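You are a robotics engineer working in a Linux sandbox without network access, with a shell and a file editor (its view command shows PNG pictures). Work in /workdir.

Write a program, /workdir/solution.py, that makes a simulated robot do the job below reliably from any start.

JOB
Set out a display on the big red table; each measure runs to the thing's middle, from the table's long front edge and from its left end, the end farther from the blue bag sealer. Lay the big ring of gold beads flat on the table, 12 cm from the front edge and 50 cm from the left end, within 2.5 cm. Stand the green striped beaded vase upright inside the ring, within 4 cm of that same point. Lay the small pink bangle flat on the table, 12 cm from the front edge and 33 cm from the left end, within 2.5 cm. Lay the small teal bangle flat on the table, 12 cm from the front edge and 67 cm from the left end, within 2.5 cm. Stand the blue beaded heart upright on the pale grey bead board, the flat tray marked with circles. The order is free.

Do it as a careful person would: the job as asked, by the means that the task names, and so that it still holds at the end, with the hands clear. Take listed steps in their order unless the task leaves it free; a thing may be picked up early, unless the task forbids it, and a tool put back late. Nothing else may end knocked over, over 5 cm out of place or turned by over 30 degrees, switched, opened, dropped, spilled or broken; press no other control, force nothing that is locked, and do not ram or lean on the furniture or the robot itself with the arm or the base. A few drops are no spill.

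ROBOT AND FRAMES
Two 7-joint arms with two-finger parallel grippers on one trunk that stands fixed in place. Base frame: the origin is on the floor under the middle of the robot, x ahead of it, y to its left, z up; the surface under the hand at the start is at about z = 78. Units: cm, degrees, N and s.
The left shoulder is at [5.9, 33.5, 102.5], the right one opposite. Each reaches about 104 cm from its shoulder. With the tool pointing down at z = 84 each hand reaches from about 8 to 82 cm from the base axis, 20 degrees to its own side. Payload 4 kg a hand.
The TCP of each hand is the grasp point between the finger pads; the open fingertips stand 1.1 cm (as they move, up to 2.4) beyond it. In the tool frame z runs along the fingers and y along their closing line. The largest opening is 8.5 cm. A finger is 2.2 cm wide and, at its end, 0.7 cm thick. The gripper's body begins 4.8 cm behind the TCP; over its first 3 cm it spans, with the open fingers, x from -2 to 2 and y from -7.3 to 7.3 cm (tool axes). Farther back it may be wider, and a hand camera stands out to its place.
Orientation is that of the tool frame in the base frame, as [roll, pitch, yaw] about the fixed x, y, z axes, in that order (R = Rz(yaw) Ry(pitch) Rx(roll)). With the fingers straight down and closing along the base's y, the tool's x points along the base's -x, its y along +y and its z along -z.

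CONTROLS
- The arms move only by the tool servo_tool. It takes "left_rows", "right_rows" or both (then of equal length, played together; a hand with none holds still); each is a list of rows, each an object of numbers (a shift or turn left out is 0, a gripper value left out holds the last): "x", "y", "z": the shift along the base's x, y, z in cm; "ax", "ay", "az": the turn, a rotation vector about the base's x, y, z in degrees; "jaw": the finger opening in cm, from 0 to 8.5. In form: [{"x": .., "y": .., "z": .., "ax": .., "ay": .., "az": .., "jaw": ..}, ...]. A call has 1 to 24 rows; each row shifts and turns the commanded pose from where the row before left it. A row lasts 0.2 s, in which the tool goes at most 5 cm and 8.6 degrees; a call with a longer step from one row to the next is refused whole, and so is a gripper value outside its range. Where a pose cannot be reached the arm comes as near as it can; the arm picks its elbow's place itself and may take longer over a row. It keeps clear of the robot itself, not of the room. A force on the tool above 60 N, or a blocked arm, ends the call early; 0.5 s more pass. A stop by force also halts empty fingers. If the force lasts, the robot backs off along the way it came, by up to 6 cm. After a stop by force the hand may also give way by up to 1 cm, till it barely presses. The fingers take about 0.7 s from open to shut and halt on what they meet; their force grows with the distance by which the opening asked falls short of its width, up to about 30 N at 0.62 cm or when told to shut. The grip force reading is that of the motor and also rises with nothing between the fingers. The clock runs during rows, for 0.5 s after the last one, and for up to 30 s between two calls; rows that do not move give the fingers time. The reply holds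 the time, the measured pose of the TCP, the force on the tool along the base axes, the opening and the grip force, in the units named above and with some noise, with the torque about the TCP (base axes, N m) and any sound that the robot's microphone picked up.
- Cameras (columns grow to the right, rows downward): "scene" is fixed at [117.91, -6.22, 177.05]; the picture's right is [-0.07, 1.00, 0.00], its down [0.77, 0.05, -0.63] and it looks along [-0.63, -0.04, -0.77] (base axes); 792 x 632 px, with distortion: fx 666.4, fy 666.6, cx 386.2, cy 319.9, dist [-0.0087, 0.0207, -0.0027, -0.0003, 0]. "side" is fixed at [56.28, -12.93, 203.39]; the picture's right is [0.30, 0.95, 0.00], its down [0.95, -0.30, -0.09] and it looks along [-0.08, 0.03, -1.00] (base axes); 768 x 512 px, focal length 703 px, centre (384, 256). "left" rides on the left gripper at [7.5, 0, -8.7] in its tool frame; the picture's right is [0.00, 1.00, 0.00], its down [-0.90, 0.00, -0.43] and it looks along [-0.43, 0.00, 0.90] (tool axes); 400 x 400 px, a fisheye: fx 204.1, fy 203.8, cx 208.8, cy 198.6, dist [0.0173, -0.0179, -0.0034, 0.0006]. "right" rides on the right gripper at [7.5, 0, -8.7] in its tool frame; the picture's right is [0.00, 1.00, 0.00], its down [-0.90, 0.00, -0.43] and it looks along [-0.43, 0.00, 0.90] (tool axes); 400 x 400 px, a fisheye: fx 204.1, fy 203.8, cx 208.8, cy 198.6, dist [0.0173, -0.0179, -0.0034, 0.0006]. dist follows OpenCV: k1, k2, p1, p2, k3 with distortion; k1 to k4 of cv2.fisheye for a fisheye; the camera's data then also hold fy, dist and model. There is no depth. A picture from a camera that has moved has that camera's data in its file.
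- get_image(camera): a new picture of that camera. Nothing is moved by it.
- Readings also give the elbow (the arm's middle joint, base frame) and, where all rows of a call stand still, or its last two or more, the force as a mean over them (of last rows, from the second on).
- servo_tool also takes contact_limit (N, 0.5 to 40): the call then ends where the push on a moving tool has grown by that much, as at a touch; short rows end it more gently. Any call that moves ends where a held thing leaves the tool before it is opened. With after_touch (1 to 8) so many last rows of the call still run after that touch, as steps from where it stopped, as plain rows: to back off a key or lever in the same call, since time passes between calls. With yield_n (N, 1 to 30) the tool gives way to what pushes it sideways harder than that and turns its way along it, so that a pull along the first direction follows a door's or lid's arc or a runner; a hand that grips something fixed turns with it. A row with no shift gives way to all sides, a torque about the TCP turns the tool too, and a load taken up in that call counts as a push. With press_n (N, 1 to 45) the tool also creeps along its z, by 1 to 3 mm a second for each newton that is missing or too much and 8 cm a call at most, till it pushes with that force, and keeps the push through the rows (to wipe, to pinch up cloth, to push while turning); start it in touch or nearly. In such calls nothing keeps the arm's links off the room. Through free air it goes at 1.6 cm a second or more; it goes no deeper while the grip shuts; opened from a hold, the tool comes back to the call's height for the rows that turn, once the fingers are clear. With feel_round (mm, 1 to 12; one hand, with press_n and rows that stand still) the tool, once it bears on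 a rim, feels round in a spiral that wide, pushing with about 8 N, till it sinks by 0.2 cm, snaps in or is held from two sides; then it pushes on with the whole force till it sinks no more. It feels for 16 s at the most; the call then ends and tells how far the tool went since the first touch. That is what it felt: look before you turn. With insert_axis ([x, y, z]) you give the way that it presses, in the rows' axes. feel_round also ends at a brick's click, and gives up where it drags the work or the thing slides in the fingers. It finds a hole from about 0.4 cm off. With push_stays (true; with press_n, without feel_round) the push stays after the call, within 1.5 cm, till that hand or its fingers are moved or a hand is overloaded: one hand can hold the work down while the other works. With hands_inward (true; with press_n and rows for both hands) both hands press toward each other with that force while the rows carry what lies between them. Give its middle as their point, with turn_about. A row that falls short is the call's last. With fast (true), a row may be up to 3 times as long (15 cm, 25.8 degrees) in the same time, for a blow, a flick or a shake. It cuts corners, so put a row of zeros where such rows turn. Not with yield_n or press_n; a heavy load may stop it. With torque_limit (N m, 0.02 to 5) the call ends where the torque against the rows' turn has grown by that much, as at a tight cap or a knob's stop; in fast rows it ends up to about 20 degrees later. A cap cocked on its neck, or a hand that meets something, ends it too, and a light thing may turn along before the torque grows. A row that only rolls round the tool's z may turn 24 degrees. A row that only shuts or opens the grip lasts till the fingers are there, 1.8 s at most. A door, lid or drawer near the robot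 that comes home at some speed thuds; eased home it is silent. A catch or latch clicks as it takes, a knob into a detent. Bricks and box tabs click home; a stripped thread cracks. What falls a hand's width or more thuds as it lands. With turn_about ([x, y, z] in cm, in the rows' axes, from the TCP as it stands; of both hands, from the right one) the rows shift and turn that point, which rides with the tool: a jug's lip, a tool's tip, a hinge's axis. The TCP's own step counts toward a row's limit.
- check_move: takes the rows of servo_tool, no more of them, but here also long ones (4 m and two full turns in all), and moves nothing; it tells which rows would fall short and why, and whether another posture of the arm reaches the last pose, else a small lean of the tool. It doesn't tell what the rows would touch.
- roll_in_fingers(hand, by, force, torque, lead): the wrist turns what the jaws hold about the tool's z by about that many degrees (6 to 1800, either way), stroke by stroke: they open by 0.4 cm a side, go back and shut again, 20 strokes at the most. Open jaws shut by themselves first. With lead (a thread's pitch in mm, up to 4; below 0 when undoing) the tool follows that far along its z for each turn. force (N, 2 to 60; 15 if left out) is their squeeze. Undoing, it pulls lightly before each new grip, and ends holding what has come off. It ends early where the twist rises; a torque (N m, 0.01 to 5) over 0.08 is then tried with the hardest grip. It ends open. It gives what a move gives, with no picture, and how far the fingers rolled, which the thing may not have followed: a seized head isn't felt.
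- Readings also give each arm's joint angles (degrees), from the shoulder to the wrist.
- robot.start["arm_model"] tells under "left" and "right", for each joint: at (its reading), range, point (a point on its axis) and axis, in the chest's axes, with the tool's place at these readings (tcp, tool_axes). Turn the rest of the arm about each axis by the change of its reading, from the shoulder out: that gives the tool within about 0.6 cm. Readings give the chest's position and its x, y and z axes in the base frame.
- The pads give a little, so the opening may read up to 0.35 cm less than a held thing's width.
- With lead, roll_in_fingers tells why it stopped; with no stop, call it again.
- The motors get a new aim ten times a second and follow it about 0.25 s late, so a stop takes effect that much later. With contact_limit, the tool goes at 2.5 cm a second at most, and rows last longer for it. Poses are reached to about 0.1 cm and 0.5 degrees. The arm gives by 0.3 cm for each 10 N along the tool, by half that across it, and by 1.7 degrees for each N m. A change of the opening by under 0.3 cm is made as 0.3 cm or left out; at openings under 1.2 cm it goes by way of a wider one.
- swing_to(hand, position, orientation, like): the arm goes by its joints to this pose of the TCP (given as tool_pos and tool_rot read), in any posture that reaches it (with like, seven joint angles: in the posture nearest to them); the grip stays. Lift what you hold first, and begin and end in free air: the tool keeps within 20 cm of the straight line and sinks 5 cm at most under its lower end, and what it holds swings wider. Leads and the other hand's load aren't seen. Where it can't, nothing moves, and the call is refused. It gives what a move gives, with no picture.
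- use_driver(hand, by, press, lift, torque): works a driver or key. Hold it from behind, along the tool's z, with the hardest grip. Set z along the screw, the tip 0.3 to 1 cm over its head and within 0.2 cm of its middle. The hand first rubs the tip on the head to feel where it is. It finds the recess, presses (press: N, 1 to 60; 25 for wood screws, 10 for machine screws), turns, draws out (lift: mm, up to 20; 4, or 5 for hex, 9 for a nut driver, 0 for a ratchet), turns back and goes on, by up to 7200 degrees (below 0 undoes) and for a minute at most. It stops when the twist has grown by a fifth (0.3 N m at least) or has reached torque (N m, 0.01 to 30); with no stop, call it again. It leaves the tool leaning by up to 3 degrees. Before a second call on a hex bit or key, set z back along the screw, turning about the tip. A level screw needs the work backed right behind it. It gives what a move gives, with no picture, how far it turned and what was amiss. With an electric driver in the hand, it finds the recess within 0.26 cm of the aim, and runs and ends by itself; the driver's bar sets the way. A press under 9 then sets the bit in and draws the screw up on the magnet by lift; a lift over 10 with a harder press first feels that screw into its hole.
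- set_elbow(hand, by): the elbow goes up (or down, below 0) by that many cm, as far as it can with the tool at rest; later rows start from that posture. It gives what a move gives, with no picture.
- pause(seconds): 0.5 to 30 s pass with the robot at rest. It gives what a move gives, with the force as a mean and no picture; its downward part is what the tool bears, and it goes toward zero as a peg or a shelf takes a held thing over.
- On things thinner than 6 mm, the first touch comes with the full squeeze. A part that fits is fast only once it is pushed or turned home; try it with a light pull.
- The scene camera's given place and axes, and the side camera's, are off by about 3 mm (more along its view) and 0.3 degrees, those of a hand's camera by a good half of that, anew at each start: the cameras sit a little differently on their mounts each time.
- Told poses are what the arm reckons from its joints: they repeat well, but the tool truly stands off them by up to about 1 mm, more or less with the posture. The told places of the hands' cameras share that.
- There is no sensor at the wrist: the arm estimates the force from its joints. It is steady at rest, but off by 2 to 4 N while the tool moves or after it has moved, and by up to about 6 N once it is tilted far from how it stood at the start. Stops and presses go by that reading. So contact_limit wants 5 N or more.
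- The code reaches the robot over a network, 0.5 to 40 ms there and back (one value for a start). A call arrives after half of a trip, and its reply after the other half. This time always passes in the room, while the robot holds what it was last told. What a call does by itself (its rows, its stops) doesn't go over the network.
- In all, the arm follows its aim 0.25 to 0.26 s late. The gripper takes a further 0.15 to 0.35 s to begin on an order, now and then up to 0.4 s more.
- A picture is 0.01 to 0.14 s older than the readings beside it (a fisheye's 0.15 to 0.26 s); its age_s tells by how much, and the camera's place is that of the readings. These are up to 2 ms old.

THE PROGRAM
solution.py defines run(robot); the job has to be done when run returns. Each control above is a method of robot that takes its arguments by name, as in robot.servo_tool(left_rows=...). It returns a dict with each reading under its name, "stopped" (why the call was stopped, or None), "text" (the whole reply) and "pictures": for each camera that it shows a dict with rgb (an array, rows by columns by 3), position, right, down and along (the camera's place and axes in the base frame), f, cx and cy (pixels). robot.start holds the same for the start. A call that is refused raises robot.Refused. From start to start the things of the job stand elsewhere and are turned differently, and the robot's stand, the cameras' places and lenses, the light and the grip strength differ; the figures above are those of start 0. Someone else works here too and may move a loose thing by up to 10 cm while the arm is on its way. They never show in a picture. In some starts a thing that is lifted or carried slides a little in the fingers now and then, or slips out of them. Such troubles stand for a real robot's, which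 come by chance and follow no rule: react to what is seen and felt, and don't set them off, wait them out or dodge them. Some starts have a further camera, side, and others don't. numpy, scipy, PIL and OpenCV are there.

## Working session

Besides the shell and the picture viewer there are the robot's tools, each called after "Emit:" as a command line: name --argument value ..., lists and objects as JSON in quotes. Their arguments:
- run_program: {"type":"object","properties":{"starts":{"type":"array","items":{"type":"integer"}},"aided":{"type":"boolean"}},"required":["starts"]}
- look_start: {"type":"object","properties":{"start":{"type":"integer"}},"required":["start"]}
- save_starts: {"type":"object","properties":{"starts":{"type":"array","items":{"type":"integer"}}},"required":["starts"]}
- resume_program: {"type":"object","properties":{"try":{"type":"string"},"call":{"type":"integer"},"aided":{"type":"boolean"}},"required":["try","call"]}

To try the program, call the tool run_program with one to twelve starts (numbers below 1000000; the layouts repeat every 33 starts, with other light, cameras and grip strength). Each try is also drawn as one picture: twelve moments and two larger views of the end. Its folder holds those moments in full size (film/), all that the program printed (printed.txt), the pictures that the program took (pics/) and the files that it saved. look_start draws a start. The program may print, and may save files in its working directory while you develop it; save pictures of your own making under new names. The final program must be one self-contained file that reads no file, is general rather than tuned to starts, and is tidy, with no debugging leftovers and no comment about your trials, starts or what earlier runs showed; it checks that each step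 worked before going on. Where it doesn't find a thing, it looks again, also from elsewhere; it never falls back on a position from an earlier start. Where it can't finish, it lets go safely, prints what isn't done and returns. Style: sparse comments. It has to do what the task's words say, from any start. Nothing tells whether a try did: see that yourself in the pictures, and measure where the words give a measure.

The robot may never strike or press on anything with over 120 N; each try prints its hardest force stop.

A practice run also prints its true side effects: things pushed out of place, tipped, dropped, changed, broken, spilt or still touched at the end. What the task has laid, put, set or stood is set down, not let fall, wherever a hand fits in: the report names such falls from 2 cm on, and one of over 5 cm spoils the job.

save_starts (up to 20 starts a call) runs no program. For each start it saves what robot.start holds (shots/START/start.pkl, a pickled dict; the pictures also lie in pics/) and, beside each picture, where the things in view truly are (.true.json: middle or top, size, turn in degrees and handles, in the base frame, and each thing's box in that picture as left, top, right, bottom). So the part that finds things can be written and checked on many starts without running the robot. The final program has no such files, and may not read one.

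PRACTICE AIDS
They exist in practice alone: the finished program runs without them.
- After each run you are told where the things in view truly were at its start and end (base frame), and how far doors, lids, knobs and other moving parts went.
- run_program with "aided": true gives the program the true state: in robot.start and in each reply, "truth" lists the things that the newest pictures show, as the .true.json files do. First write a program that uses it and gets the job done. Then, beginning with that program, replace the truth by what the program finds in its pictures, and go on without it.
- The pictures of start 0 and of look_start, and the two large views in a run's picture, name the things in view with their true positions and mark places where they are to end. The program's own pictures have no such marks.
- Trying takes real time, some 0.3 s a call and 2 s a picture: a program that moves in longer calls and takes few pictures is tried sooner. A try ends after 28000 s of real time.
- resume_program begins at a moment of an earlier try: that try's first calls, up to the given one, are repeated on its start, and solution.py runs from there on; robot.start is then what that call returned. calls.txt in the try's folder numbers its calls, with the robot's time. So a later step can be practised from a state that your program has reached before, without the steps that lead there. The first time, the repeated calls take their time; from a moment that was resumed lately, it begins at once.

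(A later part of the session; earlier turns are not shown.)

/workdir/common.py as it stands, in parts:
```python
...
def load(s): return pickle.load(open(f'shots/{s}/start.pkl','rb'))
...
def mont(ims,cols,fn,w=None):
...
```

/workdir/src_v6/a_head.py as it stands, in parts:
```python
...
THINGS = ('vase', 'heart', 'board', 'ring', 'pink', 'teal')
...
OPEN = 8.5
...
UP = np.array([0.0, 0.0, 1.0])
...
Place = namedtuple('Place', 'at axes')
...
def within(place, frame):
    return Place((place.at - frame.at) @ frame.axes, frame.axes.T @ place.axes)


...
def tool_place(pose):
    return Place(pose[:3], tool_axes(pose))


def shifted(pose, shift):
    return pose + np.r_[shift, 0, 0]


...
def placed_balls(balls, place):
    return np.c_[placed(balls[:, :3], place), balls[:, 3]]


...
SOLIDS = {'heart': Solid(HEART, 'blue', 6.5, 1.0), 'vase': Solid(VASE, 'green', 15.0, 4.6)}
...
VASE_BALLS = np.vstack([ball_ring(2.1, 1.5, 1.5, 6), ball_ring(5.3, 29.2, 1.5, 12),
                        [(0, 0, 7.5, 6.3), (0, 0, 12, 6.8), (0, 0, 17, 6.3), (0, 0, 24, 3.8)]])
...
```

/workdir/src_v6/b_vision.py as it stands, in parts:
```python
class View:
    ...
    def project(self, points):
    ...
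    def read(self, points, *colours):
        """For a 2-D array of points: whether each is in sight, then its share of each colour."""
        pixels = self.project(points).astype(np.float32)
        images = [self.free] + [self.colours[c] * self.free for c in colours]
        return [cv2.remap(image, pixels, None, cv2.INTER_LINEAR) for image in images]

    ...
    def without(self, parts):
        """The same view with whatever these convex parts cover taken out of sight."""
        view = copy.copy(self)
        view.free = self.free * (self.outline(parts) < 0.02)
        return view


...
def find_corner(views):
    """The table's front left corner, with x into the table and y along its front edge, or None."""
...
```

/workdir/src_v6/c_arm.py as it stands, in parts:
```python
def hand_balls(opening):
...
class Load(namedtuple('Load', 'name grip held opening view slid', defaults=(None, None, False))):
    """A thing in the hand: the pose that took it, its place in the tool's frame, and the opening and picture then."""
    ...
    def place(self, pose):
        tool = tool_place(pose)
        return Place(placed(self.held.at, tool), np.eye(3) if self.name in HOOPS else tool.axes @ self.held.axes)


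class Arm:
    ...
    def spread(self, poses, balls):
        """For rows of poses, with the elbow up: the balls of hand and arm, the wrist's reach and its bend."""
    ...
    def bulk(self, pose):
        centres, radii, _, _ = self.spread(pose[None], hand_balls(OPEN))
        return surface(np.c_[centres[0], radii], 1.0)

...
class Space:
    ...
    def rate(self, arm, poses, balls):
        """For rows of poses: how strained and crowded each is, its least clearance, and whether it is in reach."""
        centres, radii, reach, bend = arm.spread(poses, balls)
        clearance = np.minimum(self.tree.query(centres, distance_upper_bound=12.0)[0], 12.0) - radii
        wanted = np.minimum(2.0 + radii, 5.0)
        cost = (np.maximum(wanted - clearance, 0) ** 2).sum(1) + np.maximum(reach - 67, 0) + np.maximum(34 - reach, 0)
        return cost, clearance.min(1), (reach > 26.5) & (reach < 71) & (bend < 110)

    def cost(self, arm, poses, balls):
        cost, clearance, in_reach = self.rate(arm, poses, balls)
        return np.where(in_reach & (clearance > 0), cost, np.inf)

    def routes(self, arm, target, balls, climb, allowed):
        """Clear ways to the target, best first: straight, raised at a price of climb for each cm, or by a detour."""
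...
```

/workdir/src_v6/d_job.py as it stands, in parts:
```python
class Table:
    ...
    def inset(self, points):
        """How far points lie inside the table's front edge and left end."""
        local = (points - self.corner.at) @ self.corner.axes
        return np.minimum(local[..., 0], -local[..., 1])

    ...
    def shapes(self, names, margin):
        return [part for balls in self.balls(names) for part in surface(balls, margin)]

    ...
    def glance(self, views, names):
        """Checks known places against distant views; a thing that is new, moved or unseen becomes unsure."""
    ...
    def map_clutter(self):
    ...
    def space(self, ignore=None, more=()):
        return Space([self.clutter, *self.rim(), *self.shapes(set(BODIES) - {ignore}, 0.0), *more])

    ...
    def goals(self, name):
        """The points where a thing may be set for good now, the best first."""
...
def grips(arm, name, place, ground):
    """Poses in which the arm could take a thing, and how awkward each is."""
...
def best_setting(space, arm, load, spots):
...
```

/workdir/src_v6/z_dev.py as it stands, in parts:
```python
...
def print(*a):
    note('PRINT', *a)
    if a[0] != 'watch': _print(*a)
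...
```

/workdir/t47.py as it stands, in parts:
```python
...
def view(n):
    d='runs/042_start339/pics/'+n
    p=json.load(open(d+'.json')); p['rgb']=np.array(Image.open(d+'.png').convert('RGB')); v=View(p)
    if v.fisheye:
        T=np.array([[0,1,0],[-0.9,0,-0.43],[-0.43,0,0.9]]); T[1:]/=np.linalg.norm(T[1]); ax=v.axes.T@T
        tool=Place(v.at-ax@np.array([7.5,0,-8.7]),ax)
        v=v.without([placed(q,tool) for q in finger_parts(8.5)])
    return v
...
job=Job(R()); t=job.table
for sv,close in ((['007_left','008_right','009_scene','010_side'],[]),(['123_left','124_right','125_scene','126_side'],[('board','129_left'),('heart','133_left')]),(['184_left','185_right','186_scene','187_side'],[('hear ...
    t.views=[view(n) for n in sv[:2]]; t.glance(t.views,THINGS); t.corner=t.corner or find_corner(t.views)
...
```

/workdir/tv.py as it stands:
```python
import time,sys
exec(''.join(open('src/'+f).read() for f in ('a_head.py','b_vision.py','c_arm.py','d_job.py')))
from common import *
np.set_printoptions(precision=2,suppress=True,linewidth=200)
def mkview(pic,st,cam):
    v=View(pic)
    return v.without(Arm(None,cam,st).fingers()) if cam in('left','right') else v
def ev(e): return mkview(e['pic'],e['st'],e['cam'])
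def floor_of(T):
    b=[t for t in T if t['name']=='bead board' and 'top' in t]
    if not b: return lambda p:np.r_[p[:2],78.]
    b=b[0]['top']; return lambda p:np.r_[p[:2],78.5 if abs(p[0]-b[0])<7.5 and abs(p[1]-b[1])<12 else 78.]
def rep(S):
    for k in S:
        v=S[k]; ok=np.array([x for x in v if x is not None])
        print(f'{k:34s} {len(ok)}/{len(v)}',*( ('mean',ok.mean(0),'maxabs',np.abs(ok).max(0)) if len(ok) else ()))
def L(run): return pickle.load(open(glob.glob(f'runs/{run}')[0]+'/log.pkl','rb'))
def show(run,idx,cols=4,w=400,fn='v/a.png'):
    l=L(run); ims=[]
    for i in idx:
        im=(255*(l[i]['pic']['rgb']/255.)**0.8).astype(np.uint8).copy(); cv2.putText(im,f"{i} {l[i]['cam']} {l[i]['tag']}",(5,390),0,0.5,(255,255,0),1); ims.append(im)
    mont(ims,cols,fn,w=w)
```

Emit:
run_program --starts '[363,364,365,366,367,368,369,370,371,373]'

```text
start 363: the program ran to its end; ended at 301 s after 202 calls; force stops 0; side effects: none; picture: runs/046_start363/film.png
truly, at the start (base frame, cm): bead ring middle [44.6, -12.8, 79.0], turned -168.0 degrees; threading table front edge top [47.5, -9.0, 78.0], turned -90.0 degrees; striped beaded vase middle [52.4, -35.6, 93.4], turned -55.0 degrees; bead bangle middle [69.8, 0.0, 79.1], turned -90.0 degrees; bead bangle middle [70.3, -10.0, 79.1], turned -90.0 degrees; beaded heart middle [37.9, 33.9, 83.4], turned -90.0 degrees; bead board top [69.8, -5.0, 78.5], turned -90.0 degrees; jar lid middle [66.8, -28.5, 87.4], turned -90.0 degrees; screw-top jar middle [66.8, -28.5, 82.9], turned -90.0 degrees; beaded pen pot middle [71.8, -22.0, 82.3], turned -90.0 degrees; bag sealer time dial middle [67.1, -38.5, 83.2], turned to 0.0 degrees (shut 0.0, open 180.0); bead board middle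 [69.8, -5.0, 78.6], turned -90.0 degrees
truly, at the end (base frame, cm): bead ring middle [47.1, 6.3, 79.0], turned -153.0 degrees; threading table front edge top [47.5, -9.0, 78.0], turned -90.0 degrees; striped beaded vase middle [47.3, 5.6, 93.4], turned -11.0 degrees; bead bangle middle [47.1, 23.1, 78.6], turned -72.0 degrees; bead bangle middle [47.1, -11.1, 78.6], turned -89.0 degrees; beaded heart middle [69.5, -5.0, 83.9], turned -157.0 degrees; bead board top [69.8, -5.0, 78.5], turned -90.0 degrees; jar lid middle [66.8, -28.5, 87.4], turned -90.0 degrees; screw-top jar middle [66.8, -28.5, 82.9], turned -90.0 degrees; bag sealer time dial middle [67.1, -38.5, 83.2], turned to 0.0 degrees (shut 0.0, open 180.0); beaded duck middle [62.7, 21.6, 81.7], turned -110.0 degrees; bead cup middle [66.8, 30.0, 81.8], turned -90.0 degrees
truly, parts that move: bag sealer time dial turns from 0 (shut) to 180 (open) degrees: 0 at the start, 0 to 0 on the way, 0 at the end; counting scale tare button slides from 0 (shut) to 2 (open) mm: -0 at the start, -0 to -0 on the way, -0 at the end; bag sealer power switch turns from -28 (shut) to 28 (open) degrees: -28 at the start, -28 to -28 on the way, -28 at the end; bag sealer arm turns from -13 (shut) to 0 (open) degrees: -13 at the start, -13 to -13 on the way, -13 at the end
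The display is set out.

start 364: the program ran to its end; ended at 315 s after 203 calls; force stops 0; side effects: none; picture: runs/046_start364/film.png
truly, at the start (base frame, cm): bead ring middle [57.3, -18.7, 79.0], turned -4.0 degrees; threading table front edge top [57.5, -9.0, 78.0], turned -90.0 degrees; striped beaded vase middle [53.6, -64.4, 93.4], turned 111.0 degrees; bead bangle middle [81.4, 0.0, 79.1], turned -90.0 degrees; bead bangle middle [81.9, -10.0, 79.1], turned -90.0 degrees; beaded heart middle [60.6, 35.5, 83.4], turned 169.0 degrees; bead board top [81.4, -5.0, 78.5], turned -90.0 degrees; jar lid middle [78.4, -28.5, 87.4], turned -90.0 degrees; screw-top jar middle [78.4, -28.5, 82.9], turned -90.0 degrees; bag sealer time dial middle [77.1, -38.5, 83.2], turned to 0.0 degrees (shut 0.0, open 180.0); beaded pen pot middle [83.4, -22.0, 82.3], turned -90.0 degrees
truly, at the end (base frame, cm): bead ring middle [57.4, 5.7, 79.0], turned 18.0 degrees; threading table front edge top [57.5, -9.0, 78.0], turned -90.0 degrees; striped beaded vase middle [57.6, 6.1, 93.4], turned -179.0 degrees; bead bangle middle [56.7, 23.4, 78.6], turned -76.0 degrees; bead bangle middle [56.7, -10.5, 78.6], turned -83.0 degrees; beaded heart middle [81.3, -4.5, 83.9], turned 152.0 degrees; bead board top [81.4, -4.9, 78.5], turned -90.0 degrees; jar lid middle [78.4, -28.5, 87.4], turned -90.0 degrees
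truly, parts that move: bag sealer time dial turns from 0 (shut) to 180 (open) degrees: 0 at the start, 0 to 0 on the way, 0 at the end; bag sealer power switch turns from -28 (shut) to 28 (open) degrees: -28 at the start, -28 to -28 on the way, -28 at the end; counting scale tare button slides from 0 (shut) to 2 (open) mm: -0 at the start, -0 to -0 on the way, -0 at the end; bead spinner power switch turns from -28 (shut) to 28 (open) degrees: -28 at the start, -28 to -28 on the way, -28 at the end; bag sealer arm turns from -13 (shut) to 0 (open) degrees: -13 at the start, -13 to -13 on the way, -13 at the end
The display is set out.

start 365: the program ran to its end; ended at 308 s after 203 calls; force stops 0; side effects: none; picture: runs/046_start365/film.png
truly, at the start (base frame, cm): bead ring middle [43.0, -13.7, 79.0], turned -74.0 degrees; threading table front edge top [47.5, -9.0, 78.0], turned -90.0 degrees; striped beaded vase middle [53.2, -63.0, 93.4], turned -78.0 degrees; bead bangle middle [71.6, 0.0, 79.1], turned -90.0 degrees; bead bangle middle [72.1, -10.0, 79.1], turned -90.0 degrees; beaded heart middle [48.4, 41.4, 83.4], turned 62.0 degrees; bead board top [71.6, -5.0, 78.5], turned -90.0 degrees; jar lid middle [68.6, -28.5, 87.4], turned -90.0 degrees; beaded duck middle [64.5, 21.6, 81.7], turned -110.0 degrees; thread spool middle [68.6, 14.0, 80.2], turned -90.0 degrees; screw-top jar middle [68.6, -28.5, 82.9], turned -90.0 degrees; bead cup middle [68.6, 30.0, 81.8], turned -90.0 degrees; bag sealer time dial middle [67.1, -38.5, 83.2], turned to 0.0 degrees (shut 0.0, open 180.0); beaded pen pot middle [73.6, -22.0, 82.3], turned -90.0 degrees; bead board middle [71.6, -5.0, 78.6], turned -90.0 degrees; bead cup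 middle [70.6, 39.0, 81.8], turned -90.0 degrees
truly, at the end (base frame, cm): bead ring middle [47.1, 6.1, 79.0], turned -53.0 degrees; threading table front edge top [47.5, -9.0, 78.0], turned -90.0 degrees; striped beaded vase middle [47.4, 6.0, 93.4], turned -4.0 degrees; bead bangle middle [47.1, 23.3, 78.6], turned -72.0 degrees; bead bangle middle [47.1, -10.8, 78.6], turned -86.0 degrees; beaded heart middle [71.4, -5.0, 83.9], turned -29.0 degrees; bead board top [71.7, -5.0, 78.5], turned -90.0 degrees; jar lid middle [68.6, -28.5, 87.4], turned -90.0 degrees; bag sealer time dial middle [67.1, -38.5, 83.2], turned to 0.0 degrees (shut 0.0, open 180.0); screw-top jar middle [68.6, -28.5, 82.9], turned -90.0 degrees; beaded duck middle [64.5, 21.6, 81.7], turned -110.0 degrees; bead cup middle [68.6, 30.0, 81.8], turned -90.0 degrees
truly, parts that move: bag sealer time dial turns from 0 (shut) to 180 (open) degrees: 0 at the start, 0 to 0 on the way, 0 at the end; bag sealer power switch turns from -28 (shut) to 28 (open) degrees: -28 at the start, -28 to -28 on the way, -28 at the end; counting scale tare button slides from 0 (shut) to 2 (open) mm: -0 at the start, -0 to -0 on the way, -0 at the end; bead spinner power switch turns from -28 (shut) to 28 (open) degrees: -28 at the start, -28 to -28 on the way, -28 at the end; bag sealer arm turns from -13 (shut) to 0 (open) degrees: -13 at the start, -13 to -13 on the way, -13 at the end
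The display is set out.

start 366: the program ran to its end; ended at 315 s after 205 calls; force stops 0; side effects: none; picture: runs/046_start366/film.png
truly, at the start (base frame, cm): bead ring middle [57.2, -19.0, 79.0], turned 53.0 degrees; threading table front edge top [52.5, -14.0, 78.0], turned -90.0 degrees; striped beaded vase middle [56.3, -59.7, 93.4], turned 175.0 degrees; bead bangle middle [82.8, -5.0, 79.1], turned -90.0 degrees; bead bangle middle [83.3, -15.0, 79.1], turned -90.0 degrees; beaded heart middle [58.8, 37.2, 83.4], turned 23.0 degrees; bead board top [82.8, -10.0, 78.5], turned -90.0 degrees
truly, at the end (base frame, cm): bead ring middle [52.5, 1.3, 79.0], turned 77.0 degrees; threading table front edge top [52.5, -14.0, 78.0], turned -90.0 degrees; striped beaded vase middle [52.5, 2.0, 93.4], turned -121.0 degrees; bead bangle middle [52.2, 18.5, 78.6], turned -69.0 degrees; bead bangle middle [52.2, -15.3, 78.6], turned -79.0 degrees; beaded heart middle [82.7, -9.9, 83.9], turned -30.0 degrees; bead board top [82.8, -10.0, 78.5], turned -90.0 degrees
truly, parts that move: bag sealer power switch turns from -28 (shut) to 28 (open) degrees: -28 at the start, -28 to -28 on the way, -28 at the end; bag sealer time dial turns from 0 (shut) to 180 (open) degrees: 0 at the start, 0 to 0 on the way, 0 at the end; bead gauge power switch turns from -28 (shut) to 28 (open) degrees: -28 at the start, -28 to -28 on the way, -28 at the end; bead spinner power switch turns from -28 (shut) to 28 (open) degrees: -28 at the start, -28 to -28 on the way, -28 at the end; counting scale tare button slides from 0 (shut) to 2 (open) mm: -0 at the start, -0 to -0 on the way, -0 at the end; bag sealer arm turns from -13 (shut) to 0 (open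) degrees: -13 at the start, -13 to -13 on the way, -13 at the end
The display is set out.

start 367: the program ran to its end; ended at 305 s after 201 calls; force stops 0; side effects: none; picture: runs/046_start367/film.png
truly, at the start (base frame, cm): bead ring middle [56.1, -16.0, 79.0], turned -58.0 degrees; threading table front edge top [52.5, -14.0, 78.0], turned -90.0 degrees; striped beaded vase middle [45.9, -51.9, 93.4], turned -5.0 degrees; bead bangle middle [76.6, -5.0, 79.1], turned -90.0 degrees; bead bangle middle [77.1, -15.0, 79.1], turned -90.0 degrees; beaded heart middle [46.9, 36.1, 83.4], turned -123.0 degrees; bead board top [76.6, -10.0, 78.5], turned -90.0 degrees; beaded duck middle [69.5, 16.5, 81.7], turned -110.0 degrees; thread spool middle [73.6, 9.0, 80.2], turned -90.0 degrees; bead cup middle [73.6, 25.0, 81.8], turned -90.0 degrees; jar lid middle [73.6, -33.5, 87.4], turned -90.0 degrees
truly, at the end (base frame, cm): bead ring middle [52.2, 0.9, 79.0], turned -42.0 degrees; threading table front edge top [52.5, -14.0, 78.0], turned -90.0 degrees; striped beaded vase middle [52.6, 1.4, 93.4], turned 57.0 degrees; bead bangle middle [51.8, 18.0, 78.6], turned -84.0 degrees; bead bangle middle [51.8, -15.9, 78.6], turned -80.0 degrees; beaded heart middle [76.2, -10.1, 83.9], turned -161.0 degrees; bead board top [76.6, -10.0, 78.5], turned -90.0 degrees; jar lid middle [73.6, -33.5, 87.4], turned -90.0 degrees
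truly, parts that move: bag sealer time dial turns from 0 (shut) to 180 (open) degrees: 0 at the start, 0 to 0 on the way, 0 at the end; counting scale tare button slides from 0 (shut) to 2 (open) mm: -0 at the start, -0 to -0 on the way, -0 at the end; bead spinner power switch turns from -28 (shut) to 28 (open) degrees: -28 at the start, -28 to -28 on the way, -28 at the end; bag sealer power switch turns from -28 (shut) to 28 (open) degrees: -28 at the start, -28 to -28 on the way, -28 at the end
The display is set out.

start 368: the program ran to its end; ended at 375 s after 246 calls; force stops 0; side effects: none; picture: runs/046_start368/film.png
truly, at the start (base frame, cm): bead ring middle [44.2, -9.6, 79.0], turned 54.0 degrees; threading table front edge top [47.5, -9.0, 78.0], turned -90.0 degrees; striped beaded vase middle [45.5, -37.6, 93.4], turned -169.0 degrees; bead bangle middle [75.0, 2.0, 79.1], turned -90.0 degrees; bead bangle middle [75.5, -8.0, 79.1], turned -90.0 degrees; beaded heart middle [43.0, 40.0, 83.4], turned -162.0 degrees; bead board top [75.0, -3.0, 78.5], turned -90.0 degrees
truly, at the end (base frame, cm): bead ring middle [47.1, 6.3, 79.0], turned 68.0 degrees; threading table front edge top [47.5, -9.0, 78.0], turned -90.0 degrees; striped beaded vase middle [47.4, 6.3, 93.4], turned -119.0 degrees; bead bangle middle [47.2, 23.2, 78.6], turned -60.0 degrees; bead bangle middle [47.2, -10.4, 78.6], turned -91.0 degrees; beaded heart middle [74.6, -2.9, 83.9], turned 152.0 degrees; bead board top [75.0, -3.0, 78.5], turned -90.0 degrees; jar lid middle [72.0, -26.5, 87.4], turned -90.0 degrees; bag sealer time dial middle [67.1, -38.5, 83.2], turned to 0.0 degrees (shut 0.0, open 180.0); beaded duck middle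 [67.9, 23.5, 81.7], turned -110.0 degrees
truly, parts that move: bag sealer time dial turns from 0 (shut) to 180 (open) degrees: 0 at the start, 0 to 0 on the way, 0 at the end; bead gauge power switch turns from -28 (shut) to 28 (open) degrees: -28 at the start, -28 to -28 on the way, -28 at the end; counting scale tare button slides from 0 (shut) to 2 (open) mm: -0 at the start, -0 to -0 on the way, -0 at the end; bead spinner power switch turns from -28 (shut) to 28 (open) degrees: -28 at the start, -28 to -28 on the way, -28 at the end; bag sealer power switch turns from -28 (shut) to 28 (open) degrees: -28 at the start, -28 to -28 on the way, -28 at the end; bag sealer arm turns from -13 (shut) to 0 (open) degrees: -13 at the start, -13 to -13 on the way, -13 at the end
the left arm finds no clear way
The display is set out.

start 369: the program ran to its end; ended at 303 s after 199 calls; force stops 0; side effects: none; picture: runs/046_start369/film.png
truly, at the start (base frame, cm): bead ring middle [45.8, -20.5, 79.0], turned 91.0 degrees; threading table front edge top [52.5, -14.0, 78.0], turned -90.0 degrees; striped beaded vase middle [54.7, -39.5, 93.4], turned 31.0 degrees; bead bangle middle [82.9, -5.0, 79.1], turned -90.0 degrees; bead bangle middle [83.4, -15.0, 79.1], turned -90.0 degrees; beaded heart middle [64.3, 28.3, 83.4], turned 175.0 degrees; bead board top [82.9, -10.0, 78.5], turned -90.0 degrees; bag sealer time dial middle [72.1, -43.5, 83.2], turned to 0.0 degrees (shut 0.0, open 180.0); jar lid middle [79.9, -33.5, 87.4], turned -90.0 degrees; screw-top jar middle [79.9, -33.5, 82.9], turned -90.0 degrees; beaded duck middle [75.8, 16.5, 81.7], turned -110.0 degrees
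truly, at the end (base frame, cm): bead ring middle [52.8, 0.5, 79.0], turned 110.0 degrees; threading table front edge top [52.5, -14.0, 78.0], turned -90.0 degrees; striped beaded vase middle [52.8, 0.7, 93.4], turned 74.0 degrees; bead bangle middle [52.6, 17.8, 78.6], turned -68.0 degrees; bead bangle middle [52.3, -16.4, 78.6], turned -90.0 degrees; beaded heart middle [82.4, -10.1, 83.9], turned 150.0 degrees; bead board top [82.9, -10.0, 78.5], turned -90.0 degrees
truly, parts that move: bag sealer time dial turns from 0 (shut) to 180 (open) degrees: 0 at the start, 0 to 0 on the way, 0 at the end; bead gauge power switch turns from -28 (shut) to 28 (open) degrees: -28 at the start, -28 to -28 on the way, -28 at the end; bead spinner power switch turns from -28 (shut) to 28 (open) degrees: -28 at the start, -28 to -28 on the way, -28 at the end; counting scale tare button slides from 0 (shut) to 2 (open) mm: -0 at the start, -0 to -0 on the way, -0 at the end; bag sealer power switch turns from -28 (shut) to 28 (open) degrees: -28 at the start, -28 to -28 on the way, -28 at the end; bag sealer arm turns from -13 (shut) to 0 (open) degrees: -13 at the start, -13 to -13 on the way, -13 at the end
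The display is set out.

start 370: the program ran to its end; ended at 290 s after 198 calls; force stops 0; side effects: none; picture: runs/046_start370/film.png
truly, at the start (base frame, cm): bead ring middle [47.1, -12.1, 79.0], turned 108.0 degrees; threading table front edge top [47.5, -9.0, 78.0], turned -90.0 degrees; striped beaded vase middle [55.1, -40.2, 93.4], turned -45.0 degrees; bead bangle middle [75.0, 3.7, 79.1], turned -90.0 degrees; bead bangle middle [75.5, -6.3, 79.1], turned -90.0 degrees; beaded heart middle [56.0, 42.1, 83.4], turned -151.0 degrees; bead board top [75.0, -1.3, 78.5], turned -90.0 degrees; beaded duck middle [67.9, 25.2, 81.7], turned -110.0 degrees; thread spool middle [72.0, 17.7, 80.2], turned -90.0 degrees; bead cup middle [72.0, 33.7, 81.8], turned -90.0 degrees; jar lid middle [72.0, -24.8, 87.4], turned -90.0 degrees; screw-top jar middle [72.0, -24.8, 82.9], turned -90.0 degrees; bead cup middle [74.0, 42.7, 81.8], turned -90.0 degrees; bag sealer time dial middle [67.1, -38.5, 83.2], turned to 0.0 degrees (shut 0.0, open 180.0); beaded pen pot middle [77.0, -18.3, 82.3], turned -90.0 degrees; beading needle middle [82.0, 22.2, 78.9], turned -90.0 degrees
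truly, at the end (base frame, cm): bead ring middle [47.0, 6.7, 79.0], turned 127.0 degrees; threading table front edge top [47.5, -9.0, 78.0], turned -90.0 degrees; striped beaded vase middle [47.6, 6.7, 93.4], turned 6.0 degrees; bead bangle middle [46.8, 23.3, 78.6], turned -69.0 degrees; bead bangle middle [47.2, -10.8, 78.6], turned -84.0 degrees; beaded heart middle [73.9, -0.7, 83.9], turned 154.0 degrees; bead board top [75.0, -1.3, 78.5], turned -90.0 degrees; jar lid middle [72.0, -24.8, 87.4], turned -90.0 degrees; bag sealer time dial middle [67.1, -38.5, 83.2], turned to 0.0 degrees (shut 0.0, open 180.0); beaded duck middle [67.9, 25.2, 81.7], turned -110.0 degrees
truly, parts that move: bag sealer time dial turns from 0 (shut) to 180 (open) degrees: 0 at the start, 0 to 0 on the way, 0 at the end; bag sealer power switch turns from -28 (shut) to 28 (open) degrees: -28 at the start, -28 to -28 on the way, -28 at the end; bead gauge power switch turns from -28 (shut) to 28 (open) degrees: -28 at the start, -28 to -28 on the way, -28 at the end; counting scale tare button slides from 0 (shut) to 2 (open) mm: -0 at the start, -0 to -0 on the way, -0 at the end; bead spinner power switch turns from -28 (shut) to 28 (open) degrees: -28 at the start, -28 to -28 on the way, -28 at the end; bag sealer arm turns from -13 (shut) to 0 (open) degrees: -13 at the start, -13 to -13 on the way, -13 at the end
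The display is set out.

start 371: the program ran to its end; ended at 314 s after 206 calls; force stops 0; side effects: none; picture: runs/046_start371/film.png
truly, at the start (base frame, cm): bead ring middle [49.2, -11.6, 79.0], turned -179.0 degrees; threading table front edge top [52.5, -14.0, 78.0], turned -90.0 degrees; striped beaded vase middle [51.5, -61.6, 93.4], turned 136.0 degrees; bead bangle middle [73.9, -5.0, 79.1], turned -90.0 degrees; bead bangle middle [74.4, -15.0, 79.1], turned -90.0 degrees; beaded heart middle [52.9, 38.6, 83.4], turned -44.0 degrees; bead board top [73.9, -10.0, 78.5], turned -90.0 degrees; beaded duck middle [66.8, 16.5, 81.7], turned -110.0 degrees; jar lid middle [70.9, -33.5, 87.4], turned -90.0 degrees; bead cup middle [70.9, 25.0, 81.8], turned -90.0 degrees; thread spool middle [70.9, 9.0, 80.2], turned -90.0 degrees
truly, at the end (base frame, cm): bead ring middle [52.6, 0.8, 79.0], turned -173.0 degrees; threading table front edge top [52.5, -14.0, 78.0], turned -90.0 degrees; striped beaded vase middle [52.3, 0.8, 93.4], turned -157.0 degrees; bead bangle middle [52.3, 17.6, 78.6], turned -72.0 degrees; bead bangle middle [52.2, -16.3, 78.6], turned -70.0 degrees; beaded heart middle [74.0, -10.2, 83.9], turned -32.0 degrees; bead board top [73.9, -10.0, 78.5], turned -90.0 degrees; jar lid middle [70.9, -33.5, 87.4], turned -90.0 degrees; screw-top jar middle [70.9, -33.5, 82.9], turned -90.0 degrees
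truly, parts that move: bag sealer power switch turns from -28 (shut) to 28 (open) degrees: -28 at the start, -28 to -28 on the way, -28 at the end; bag sealer time dial turns from 0 (shut) to 180 (open) degrees: 0 at the start, 0 to 0 on the way, 0 at the end; counting scale tare button slides from 0 (shut) to 2 (open) mm: -0 at the start, -0 to -0 on the way, -0 at the end; bag sealer arm turns from -13 (shut) to 0 (open) degrees: -13 at the start, -13 to -13 on the way, -13 at the end
The display is set out.

start 373: the program ran to its end; ended at 318 s after 207 calls; force stops 0; side effects: none; picture: runs/046_start373/film.png
truly, at the start (base frame, cm): bead ring middle [52.5, -13.2, 79.0], turned -137.0 degrees; threading table front edge top [47.5, -4.0, 78.0], turned -90.0 degrees; striped beaded vase middle [43.6, -40.9, 93.4], turned -109.0 degrees; bead bangle middle [79.5, 5.0, 79.1], turned -90.0 degrees; bead bangle middle [80.0, -5.0, 79.1], turned -90.0 degrees; beaded heart middle [44.5, 39.9, 83.4], turned 180.0 degrees; bead board top [79.5, 0.0, 78.5], turned -90.0 degrees; bag sealer time dial middle [67.1, -33.5, 83.2], turned to 0.0 degrees (shut 0.0, open 180.0); jar lid middle [76.5, -23.5, 87.4], turned -90.0 degrees; beaded duck middle [72.4, 26.5, 81.7], turned -110.0 degrees
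truly, at the end (base frame, cm): bead ring middle [47.3, 11.3, 79.0], turned -113.0 degrees; threading table front edge top [47.5, -4.0, 78.0], turned -90.0 degrees; striped beaded vase middle [47.7, 11.8, 93.4], turned -42.0 degrees; bead bangle middle [47.3, 28.4, 78.6], turned -73.0 degrees; bead bangle middle [47.2, -5.7, 78.6], turned -84.0 degrees; beaded heart middle [79.2, 0.1, 83.9], turned 155.0 degrees; bead board top [79.5, 0.0, 78.5], turned -90.0 degrees; bag sealer time dial middle [67.1, -33.5, 83.2], turned to 0.0 degrees (shut 0.0, open 180.0); jar lid middle [76.5, -23.5, 87.4], turned -90.0 degrees
truly, parts that move: bag sealer time dial turns from 0 (shut) to 180 (open) degrees: 0 at the start, 0 to 0 on the way, 0 at the end; bag sealer arm turns from -13 (shut) to 0 (open) degrees: -13 at the start, -13 to -13 on the way, -13 at the end; bag sealer power switch turns from -28 (shut) to 28 (open) degrees: -28 at the start, -28 to -28 on the way, -28 at the end; bead gauge power switch turns from -28 (shut) to 28 (open) degrees: -28 at the start, -28 to -28 on the way, -28 at the end; bead spinner power switch turns from -28 (shut) to 28 (open) degrees: -28 at the start, -28 to -28 on the way, -28 at the end; counting scale tare button slides from 0 (shut) to 2 (open) mm: -0 at the start, -0 to -0 on the way, -0 at the end
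The display is set out.
```

```bash
cd /workdir; export OMP_NUM_THREADS=1 OPENBLAS_NUM_THREADS=1; python - <<'E'
import glob,json,numpy as np
from PIL import Image
from common import mont
import cv2
fs=sorted(glob.glob('runs/046_start368/pics/*_left.png'))
ims=[]
for f in fs:
    n=int(f.split('/')[-1][:3])
    if 120<n<215:
        im=np.array(Image.open(f).convert('RGB')); p=json.load(open(f[:-3]+'json'))
        cv2.putText(im,f"{n} {np.round(p['position']).astype(int).tolist()}",(5,390),0,0.7,(255,255,0),2); ims.append(im)
mont(ims,6,'v/a.png',w=230); print(len(ims))
E
```

```text
13
```

View /workdir/v/a.png

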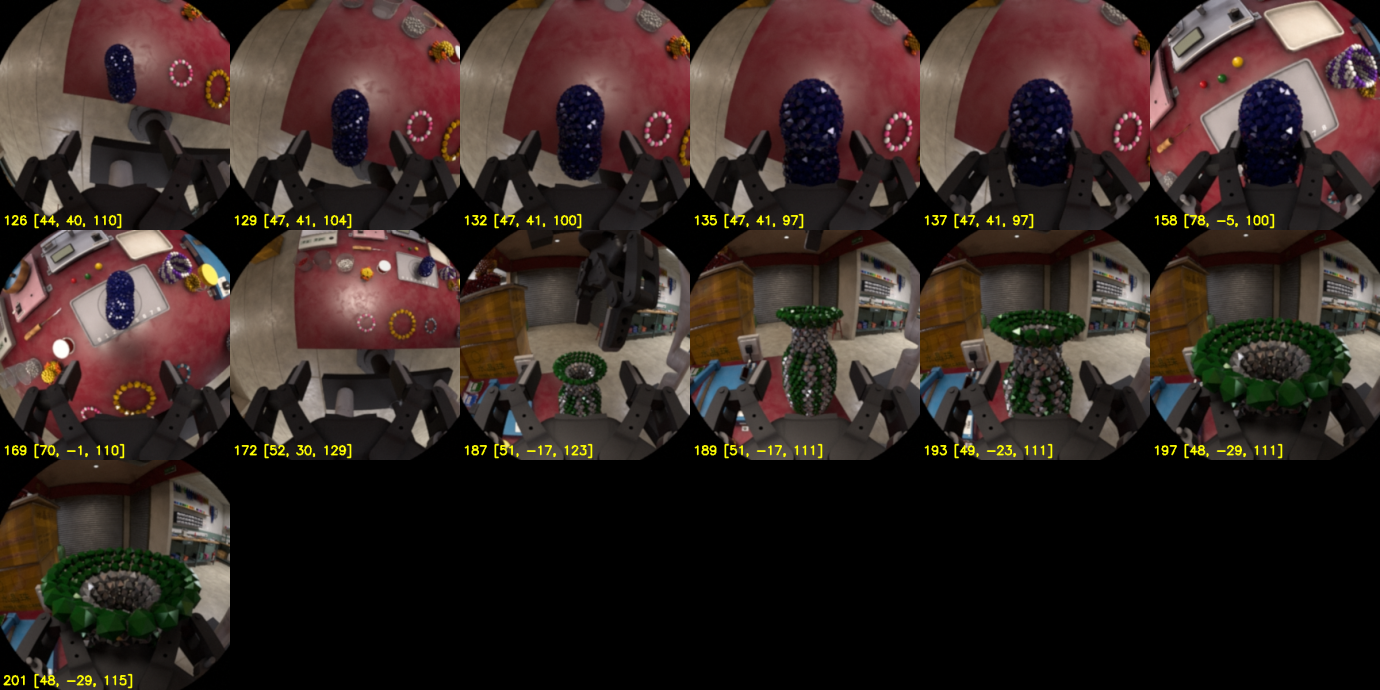

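```bash
cd /workdir; export OMP_NUM_THREADS=1 OPENBLAS_NUM_THREADS=1; python - <<'E'
import glob,json,numpy as np
from PIL import Image
from common import mont
import cv2
fs=sorted(glob.glob('runs/046_start368/pics/*.png'))
ims=[]
for f in fs:
    n=int(f.split('/')[-1][:3])
    if n>200 and 'side' not in f:
        im=cv2.resize(np.array(Image.open(f).convert('RGB')),(400,400)); p=json.load(open(f[:-3]+'json'))
        cv2.putText(im,f"{f.split('/')[-1][:7]} {np.round(p['position']).astype(int).tolist()}",(5,390),0,0.7,(255,255,0),2); ims.append(im)
mont(ims,6,'v/a.png',w=230); print(len(ims))
E
sed -n 160,200p runs/046_start368/calls.txt | awk '{printf "%s:%s ",$1,substr($4,1,5)}'
```

```text
18
160:swing 161:check 162:servo 163:get_i 164:servo 165:get_i 166:servo 167:servo 168:get_i 169:servo 170:servo 171:servo 172:get_i 173:servo 174:check 175:servo 176:get_i 177:get_i 178:check 179:servo 180:servo 181:servo 182:servo 183:servo 184:check 185:servo 186:swing 187:check 188:servo 189:get_i 190:get_i 191:get_i 192:get_i 193:check 194:servo 195:get_i 196:check 197:servo 198:check 199:servo 200:get_i 
```

View /workdir/v/a.png

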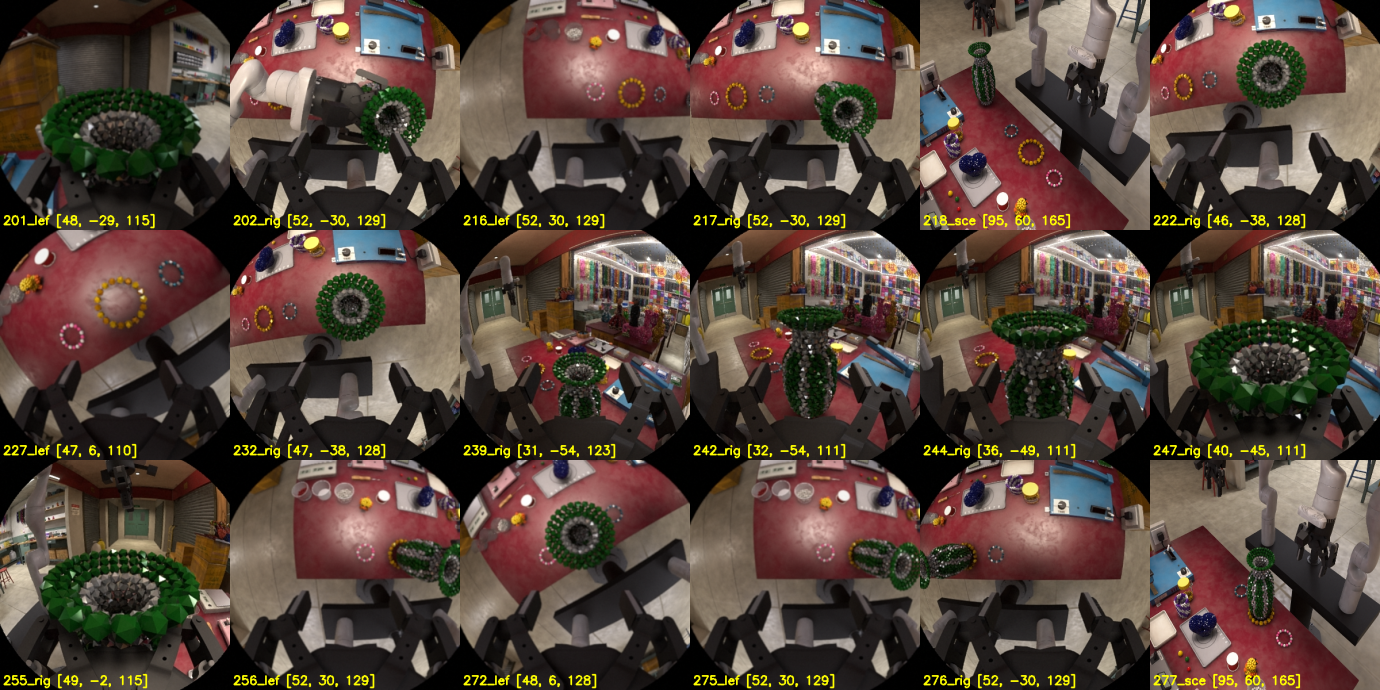

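```bash
cd /workdir; export OMP_NUM_THREADS=1 OPENBLAS_NUM_THREADS=1; ls runs/046_start368/pics | sed -n '/^17/p;/^18/p' | grep png | tr '\n' ' '; sed -n 145,159p runs/046_start368/calls.txt | awk '{printf "%s:%s ",$1,substr($4,1,5)}'; echo
cat > t52.py <<'E'
exec(open('t47.py').read().split("for sv,close")[0].replace('042_start339','046_start368'))
fs=[f.split('/')[-1][:-4] for f in sorted(glob.glob('runs/046_start368/pics/17[2-9]*.png')+glob.glob('runs/046_start368/pics/18[0-3]*.png'))]
t.views=[view(n) for n in fs[:2]]; t.glance(t.views,THINGS); t.corner=find_corner(t.views); t.views+=[view(n) for n in fs[2:]]
t.where.update(vase=Place(np.array([45.5,-37.6,78]),np.eye(3)),ring=Place(np.array([47.1,6.3,78]),np.eye(3)),teal=Place(np.array([47.2,-10.4,78]),np.eye(3)),pink=Place(np.array([47.2,23.2,78]),np.eye(3)))
t.map_clutter(); print(fs,{k:v.at for k,v in t.where.items()})
hand=hand_balls(OPEN); place=t.where['vase']
for arm,other in itertools.permutations(job.arms):
    poses,costs=grips(arm,'vase',place,t.ground); sp=t.space('vase',[other.bulk(other.lookout)])
    for p,c in zip(poses,costs):
        load=Load('vase',p,within(place,tool_place(p))); b=best_setting(sp,arm,load,t.goals('vase'))
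        c=c+sp.cost(arm,p[None],hand)[0]+sum(sp.cost(arm,shifted(p,w('vase',p))[None],hand)[0]/2 for w in (way_in,way_out))
        if b[1] is None: print(arm.side,p,c,None); continue
        s=shifted(p,3.5*UP); arm.pose=lambda s=s:s; balls=np.vstack([hand_balls(7),placed_balls(VASE_BALLS,load.held)])
        tg=shifted(b[1],3.5*UP); r=sp.routes(arm,tg,balls,25.0,lambda pose:t.inset(load.place(pose).at)>8)
        line=np.linspace(s,tg,12)
        print(arm.side,p,'cost %.1f+%.1f'%(c,b[0]),'to',b[1][3].round(),'routes',len(r),'clear',sp.rate(arm,line,balls)[1].min().round(1),'reach',arm.spread(line,balls)[2].round().min(),arm.spread(line,balls)[2].round().max(),'bend',arm.spread(line,balls)[3].round().max())
E
python t52.py
```

```text
172_left.png 173_right.png 174_scene.png 175_side.png 178_right.png 187_left.png 189_left.png 145:servo 146:get_i 147:check 148:servo 149:get_i 150:get_i 151:get_i 152:get_i 153:check 154:servo 155:get_i 156:check 157:servo 158:check 159:servo 
['172_left', '173_right', '174_scene', '175_side', '178_right'] {'vase': array([ 45.5, -37.6,  78. ]), 'heart': array([75.33, -3.22, 78.  ]), 'board': array([75.5, -2.5, 78. ]), 'ring': array([47.1,  6.3, 78. ]), 'pink': array([47.2, 23.2, 78. ]), 'teal': array([ 47.2, -10.4,  78. ])}
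left [  45.5   -37.6   103.7  -115.88   90.  ] cost 18.6+0.0 to -88.0 routes 0 clear -2.0 reach 41.0 69.0 bend 92.0
left [  45.5   -37.6   103.7  -105.88   90.  ] cost 17.1+0.0 to -88.0 routes 0 clear -2.0 reach 41.0 64.0 bend 92.0
left [  45.5   -37.6   103.7  -125.88   90.  ] cost inf+0.0 to -88.0 routes 0 clear -2.0 reach 41.0 74.0 bend 92.0
left [  45.5   -37.6   103.7  -135.88   90.  ] cost inf+0.0 to -88.0 routes 0 clear -2.0 reach 41.0 79.0 bend 98.0
right [ 45.5  -37.6  103.7   49.09  90.  ] cost inf+0.0 to 99.0 routes 4 clear -2.0 reach 33.0 47.0 bend 94.0
right [ 45.5  -37.6  103.7   39.09  90.  ] cost 20.2+0.0 to 99.0 routes 4 clear -2.0 reach 28.0 47.0 bend 91.0
right [ 45.5  -37.6  103.7   59.09  90.  ] cost inf+0.0 to 99.0 routes 4 clear -2.0 reach 36.0 47.0 bend 99.0
right [ 45.5  -37.6  103.7   69.09  90.  ] cost inf+0.0 to 99.0 routes 1 clear -2.0 reach 40.0 47.0 bend 104.0
```

```bash
cd /workdir; export OMP_NUM_THREADS=1 OPENBLAS_NUM_THREADS=1; cat >> t52.py <<'E'
    c,r,_,_=arm.spread(line,balls); d,i=sp.tree.query(c); k=np.unravel_index((d-r).argmin(),d.shape); print('worst',k,c[k],r[k[1]],sp.tree.data[i[k]])
q=t.clutter[t.clutter[:,0]<56]; print(len(q),q.min(0) if len(q) else '',q.max(0) if len(q) else '')
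E
python t52.py | tail -8 | grep -v "^right"; python t52.py | grep worst
```

```text
left [  45.5   -37.6   103.7  -135.88   90.  ] cost inf+0.0 to -88.0 routes 0 clear -2.0 reach 41.0 79.0 bend 98.0
worst (np.int64(2), np.int64(33)) [ 45.79 -29.62  89.  ] 6.3 [ 50.  -29.   88.5]
worst (np.int64(2), np.int64(33)) [ 45.79 -29.62  89.  ] 6.3 [ 50.  -29.   88.5]
173 [ 41.  -74.   79.5] [ 55. -24.  90.]
worst (np.int64(2), np.int64(33)) [ 45.79 -29.62  89.  ] 6.3 [ 50.  -29.   88.5]
worst (np.int64(2), np.int64(33)) [ 45.79 -29.62  89.  ] 6.3 [ 50.  -29.   88.5]
```

```bash
cd /workdir; export OMP_NUM_THREADS=1 OPENBLAS_NUM_THREADS=1; cat >> t52.py <<'E'
q=q[q[:,1]>-45]; print(len(q),q.min(0),q.max(0)); ims=[]
for v in t.views:
    b=v.picture['rgb'].copy(); m=v.without(t.shapes(SOLIDS,1.5)).free<0.5; b[m]//=2
    for u,w in v.project(q): cv2.circle(b,(int(u),int(w)),1,(0,255,255),-1)
    ims.append(cv2.resize(b,(450,400)))
mont(ims,3,'v/a.png')
E
python t52.py | tail -1
```

```text
147 [ 50.  -35.   82.5] [ 55. -24.  90.]
```

View /workdir/v/a.png

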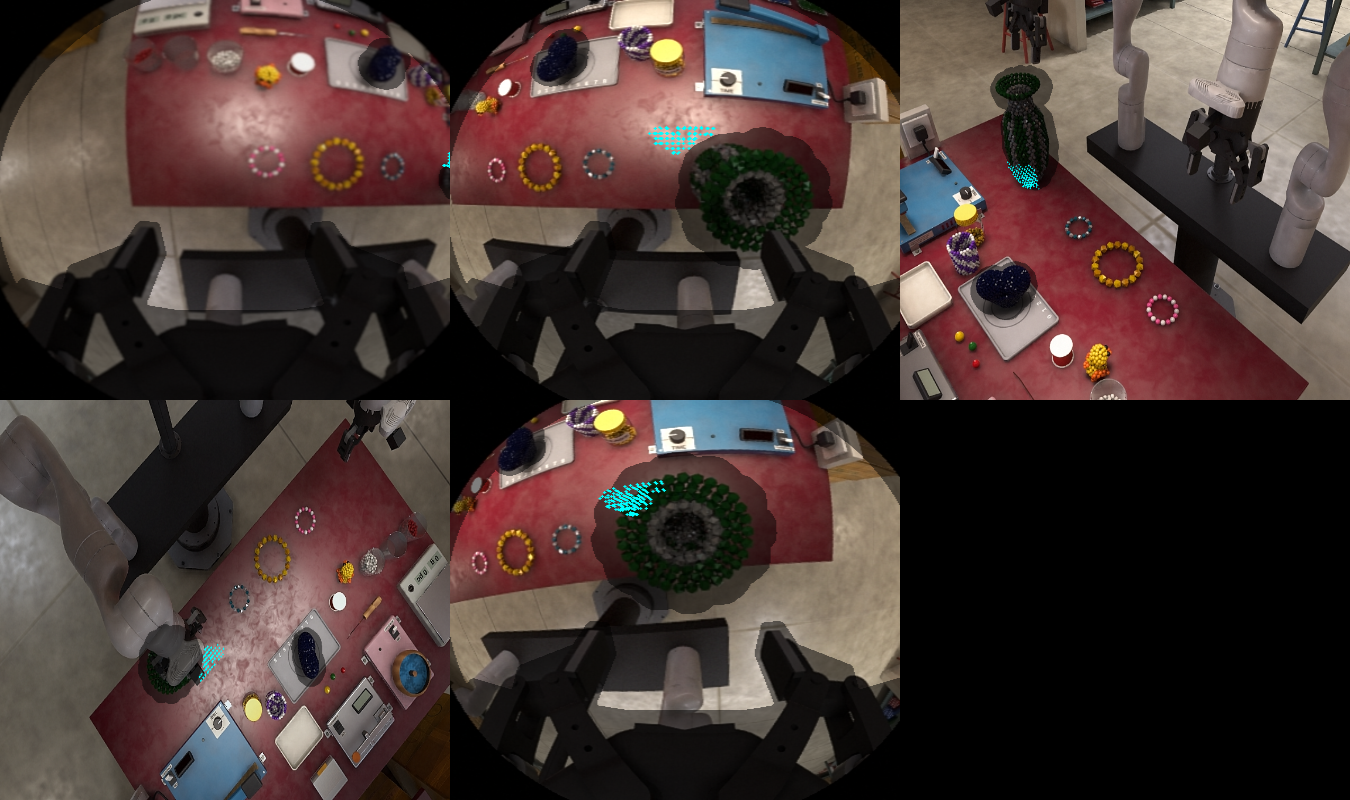

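```bash
cd /workdir; cmp solution.py runs/046_start373/solution.py && cmp solution.py solution_v6.py && echo "same as the tried file"; grep -nE "open\(|pickle|truth|TODO|debug|trial[^s]|start [0-9]" solution.py; echo "-- prints and comments"; grep -nE "print\(|#" solution.py | cut -c1-150; echo "-- printed in the 33 tries"; cat runs/04[456]_*/printed.txt | sort | uniq -c
```

```text
same as the tried file
362:    return next(filter(None, (fit_hoop(view, hoop, ground, *trial) for trial in trials)), None)
-- prints and comments
30:SIDEWAYS = 55  # how far inward a level hand points from its arm
31:FAST, STEADY, SLOW = 4.5, 2.2, 0.8  # cm a row
150:# parts: convex pieces in the thing's colour; middle: its height; weave: the widest break in that colour
158:# balls: its bulk; width: where it is gripped; play: by how much a sound grip's opening may change;
159:# jaw: the opening that clears it; lift: how high it is carried; stride: how far between checks of the grip
807:    elif name == 'heart':  # fallen, it fits between the fingers only at its point
822:    if load.taken_fallen():  # a fallen heart is tipped up only once it lies straight ahead of the arm
888:            print(trouble)
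1042:        if name == 'vase':  # seen from the side, its distance is less sure than it was from above
1222:                print(trouble)
1226:        print('Not done: ' + '; '.join(left) if left else 'The display is set out.')
-- printed in the 33 tries
     33 The display is set out.
      1 the heart slipped
      1 the left arm finds no clear way
      1 the pink slipped
      1 the teal slipped
```

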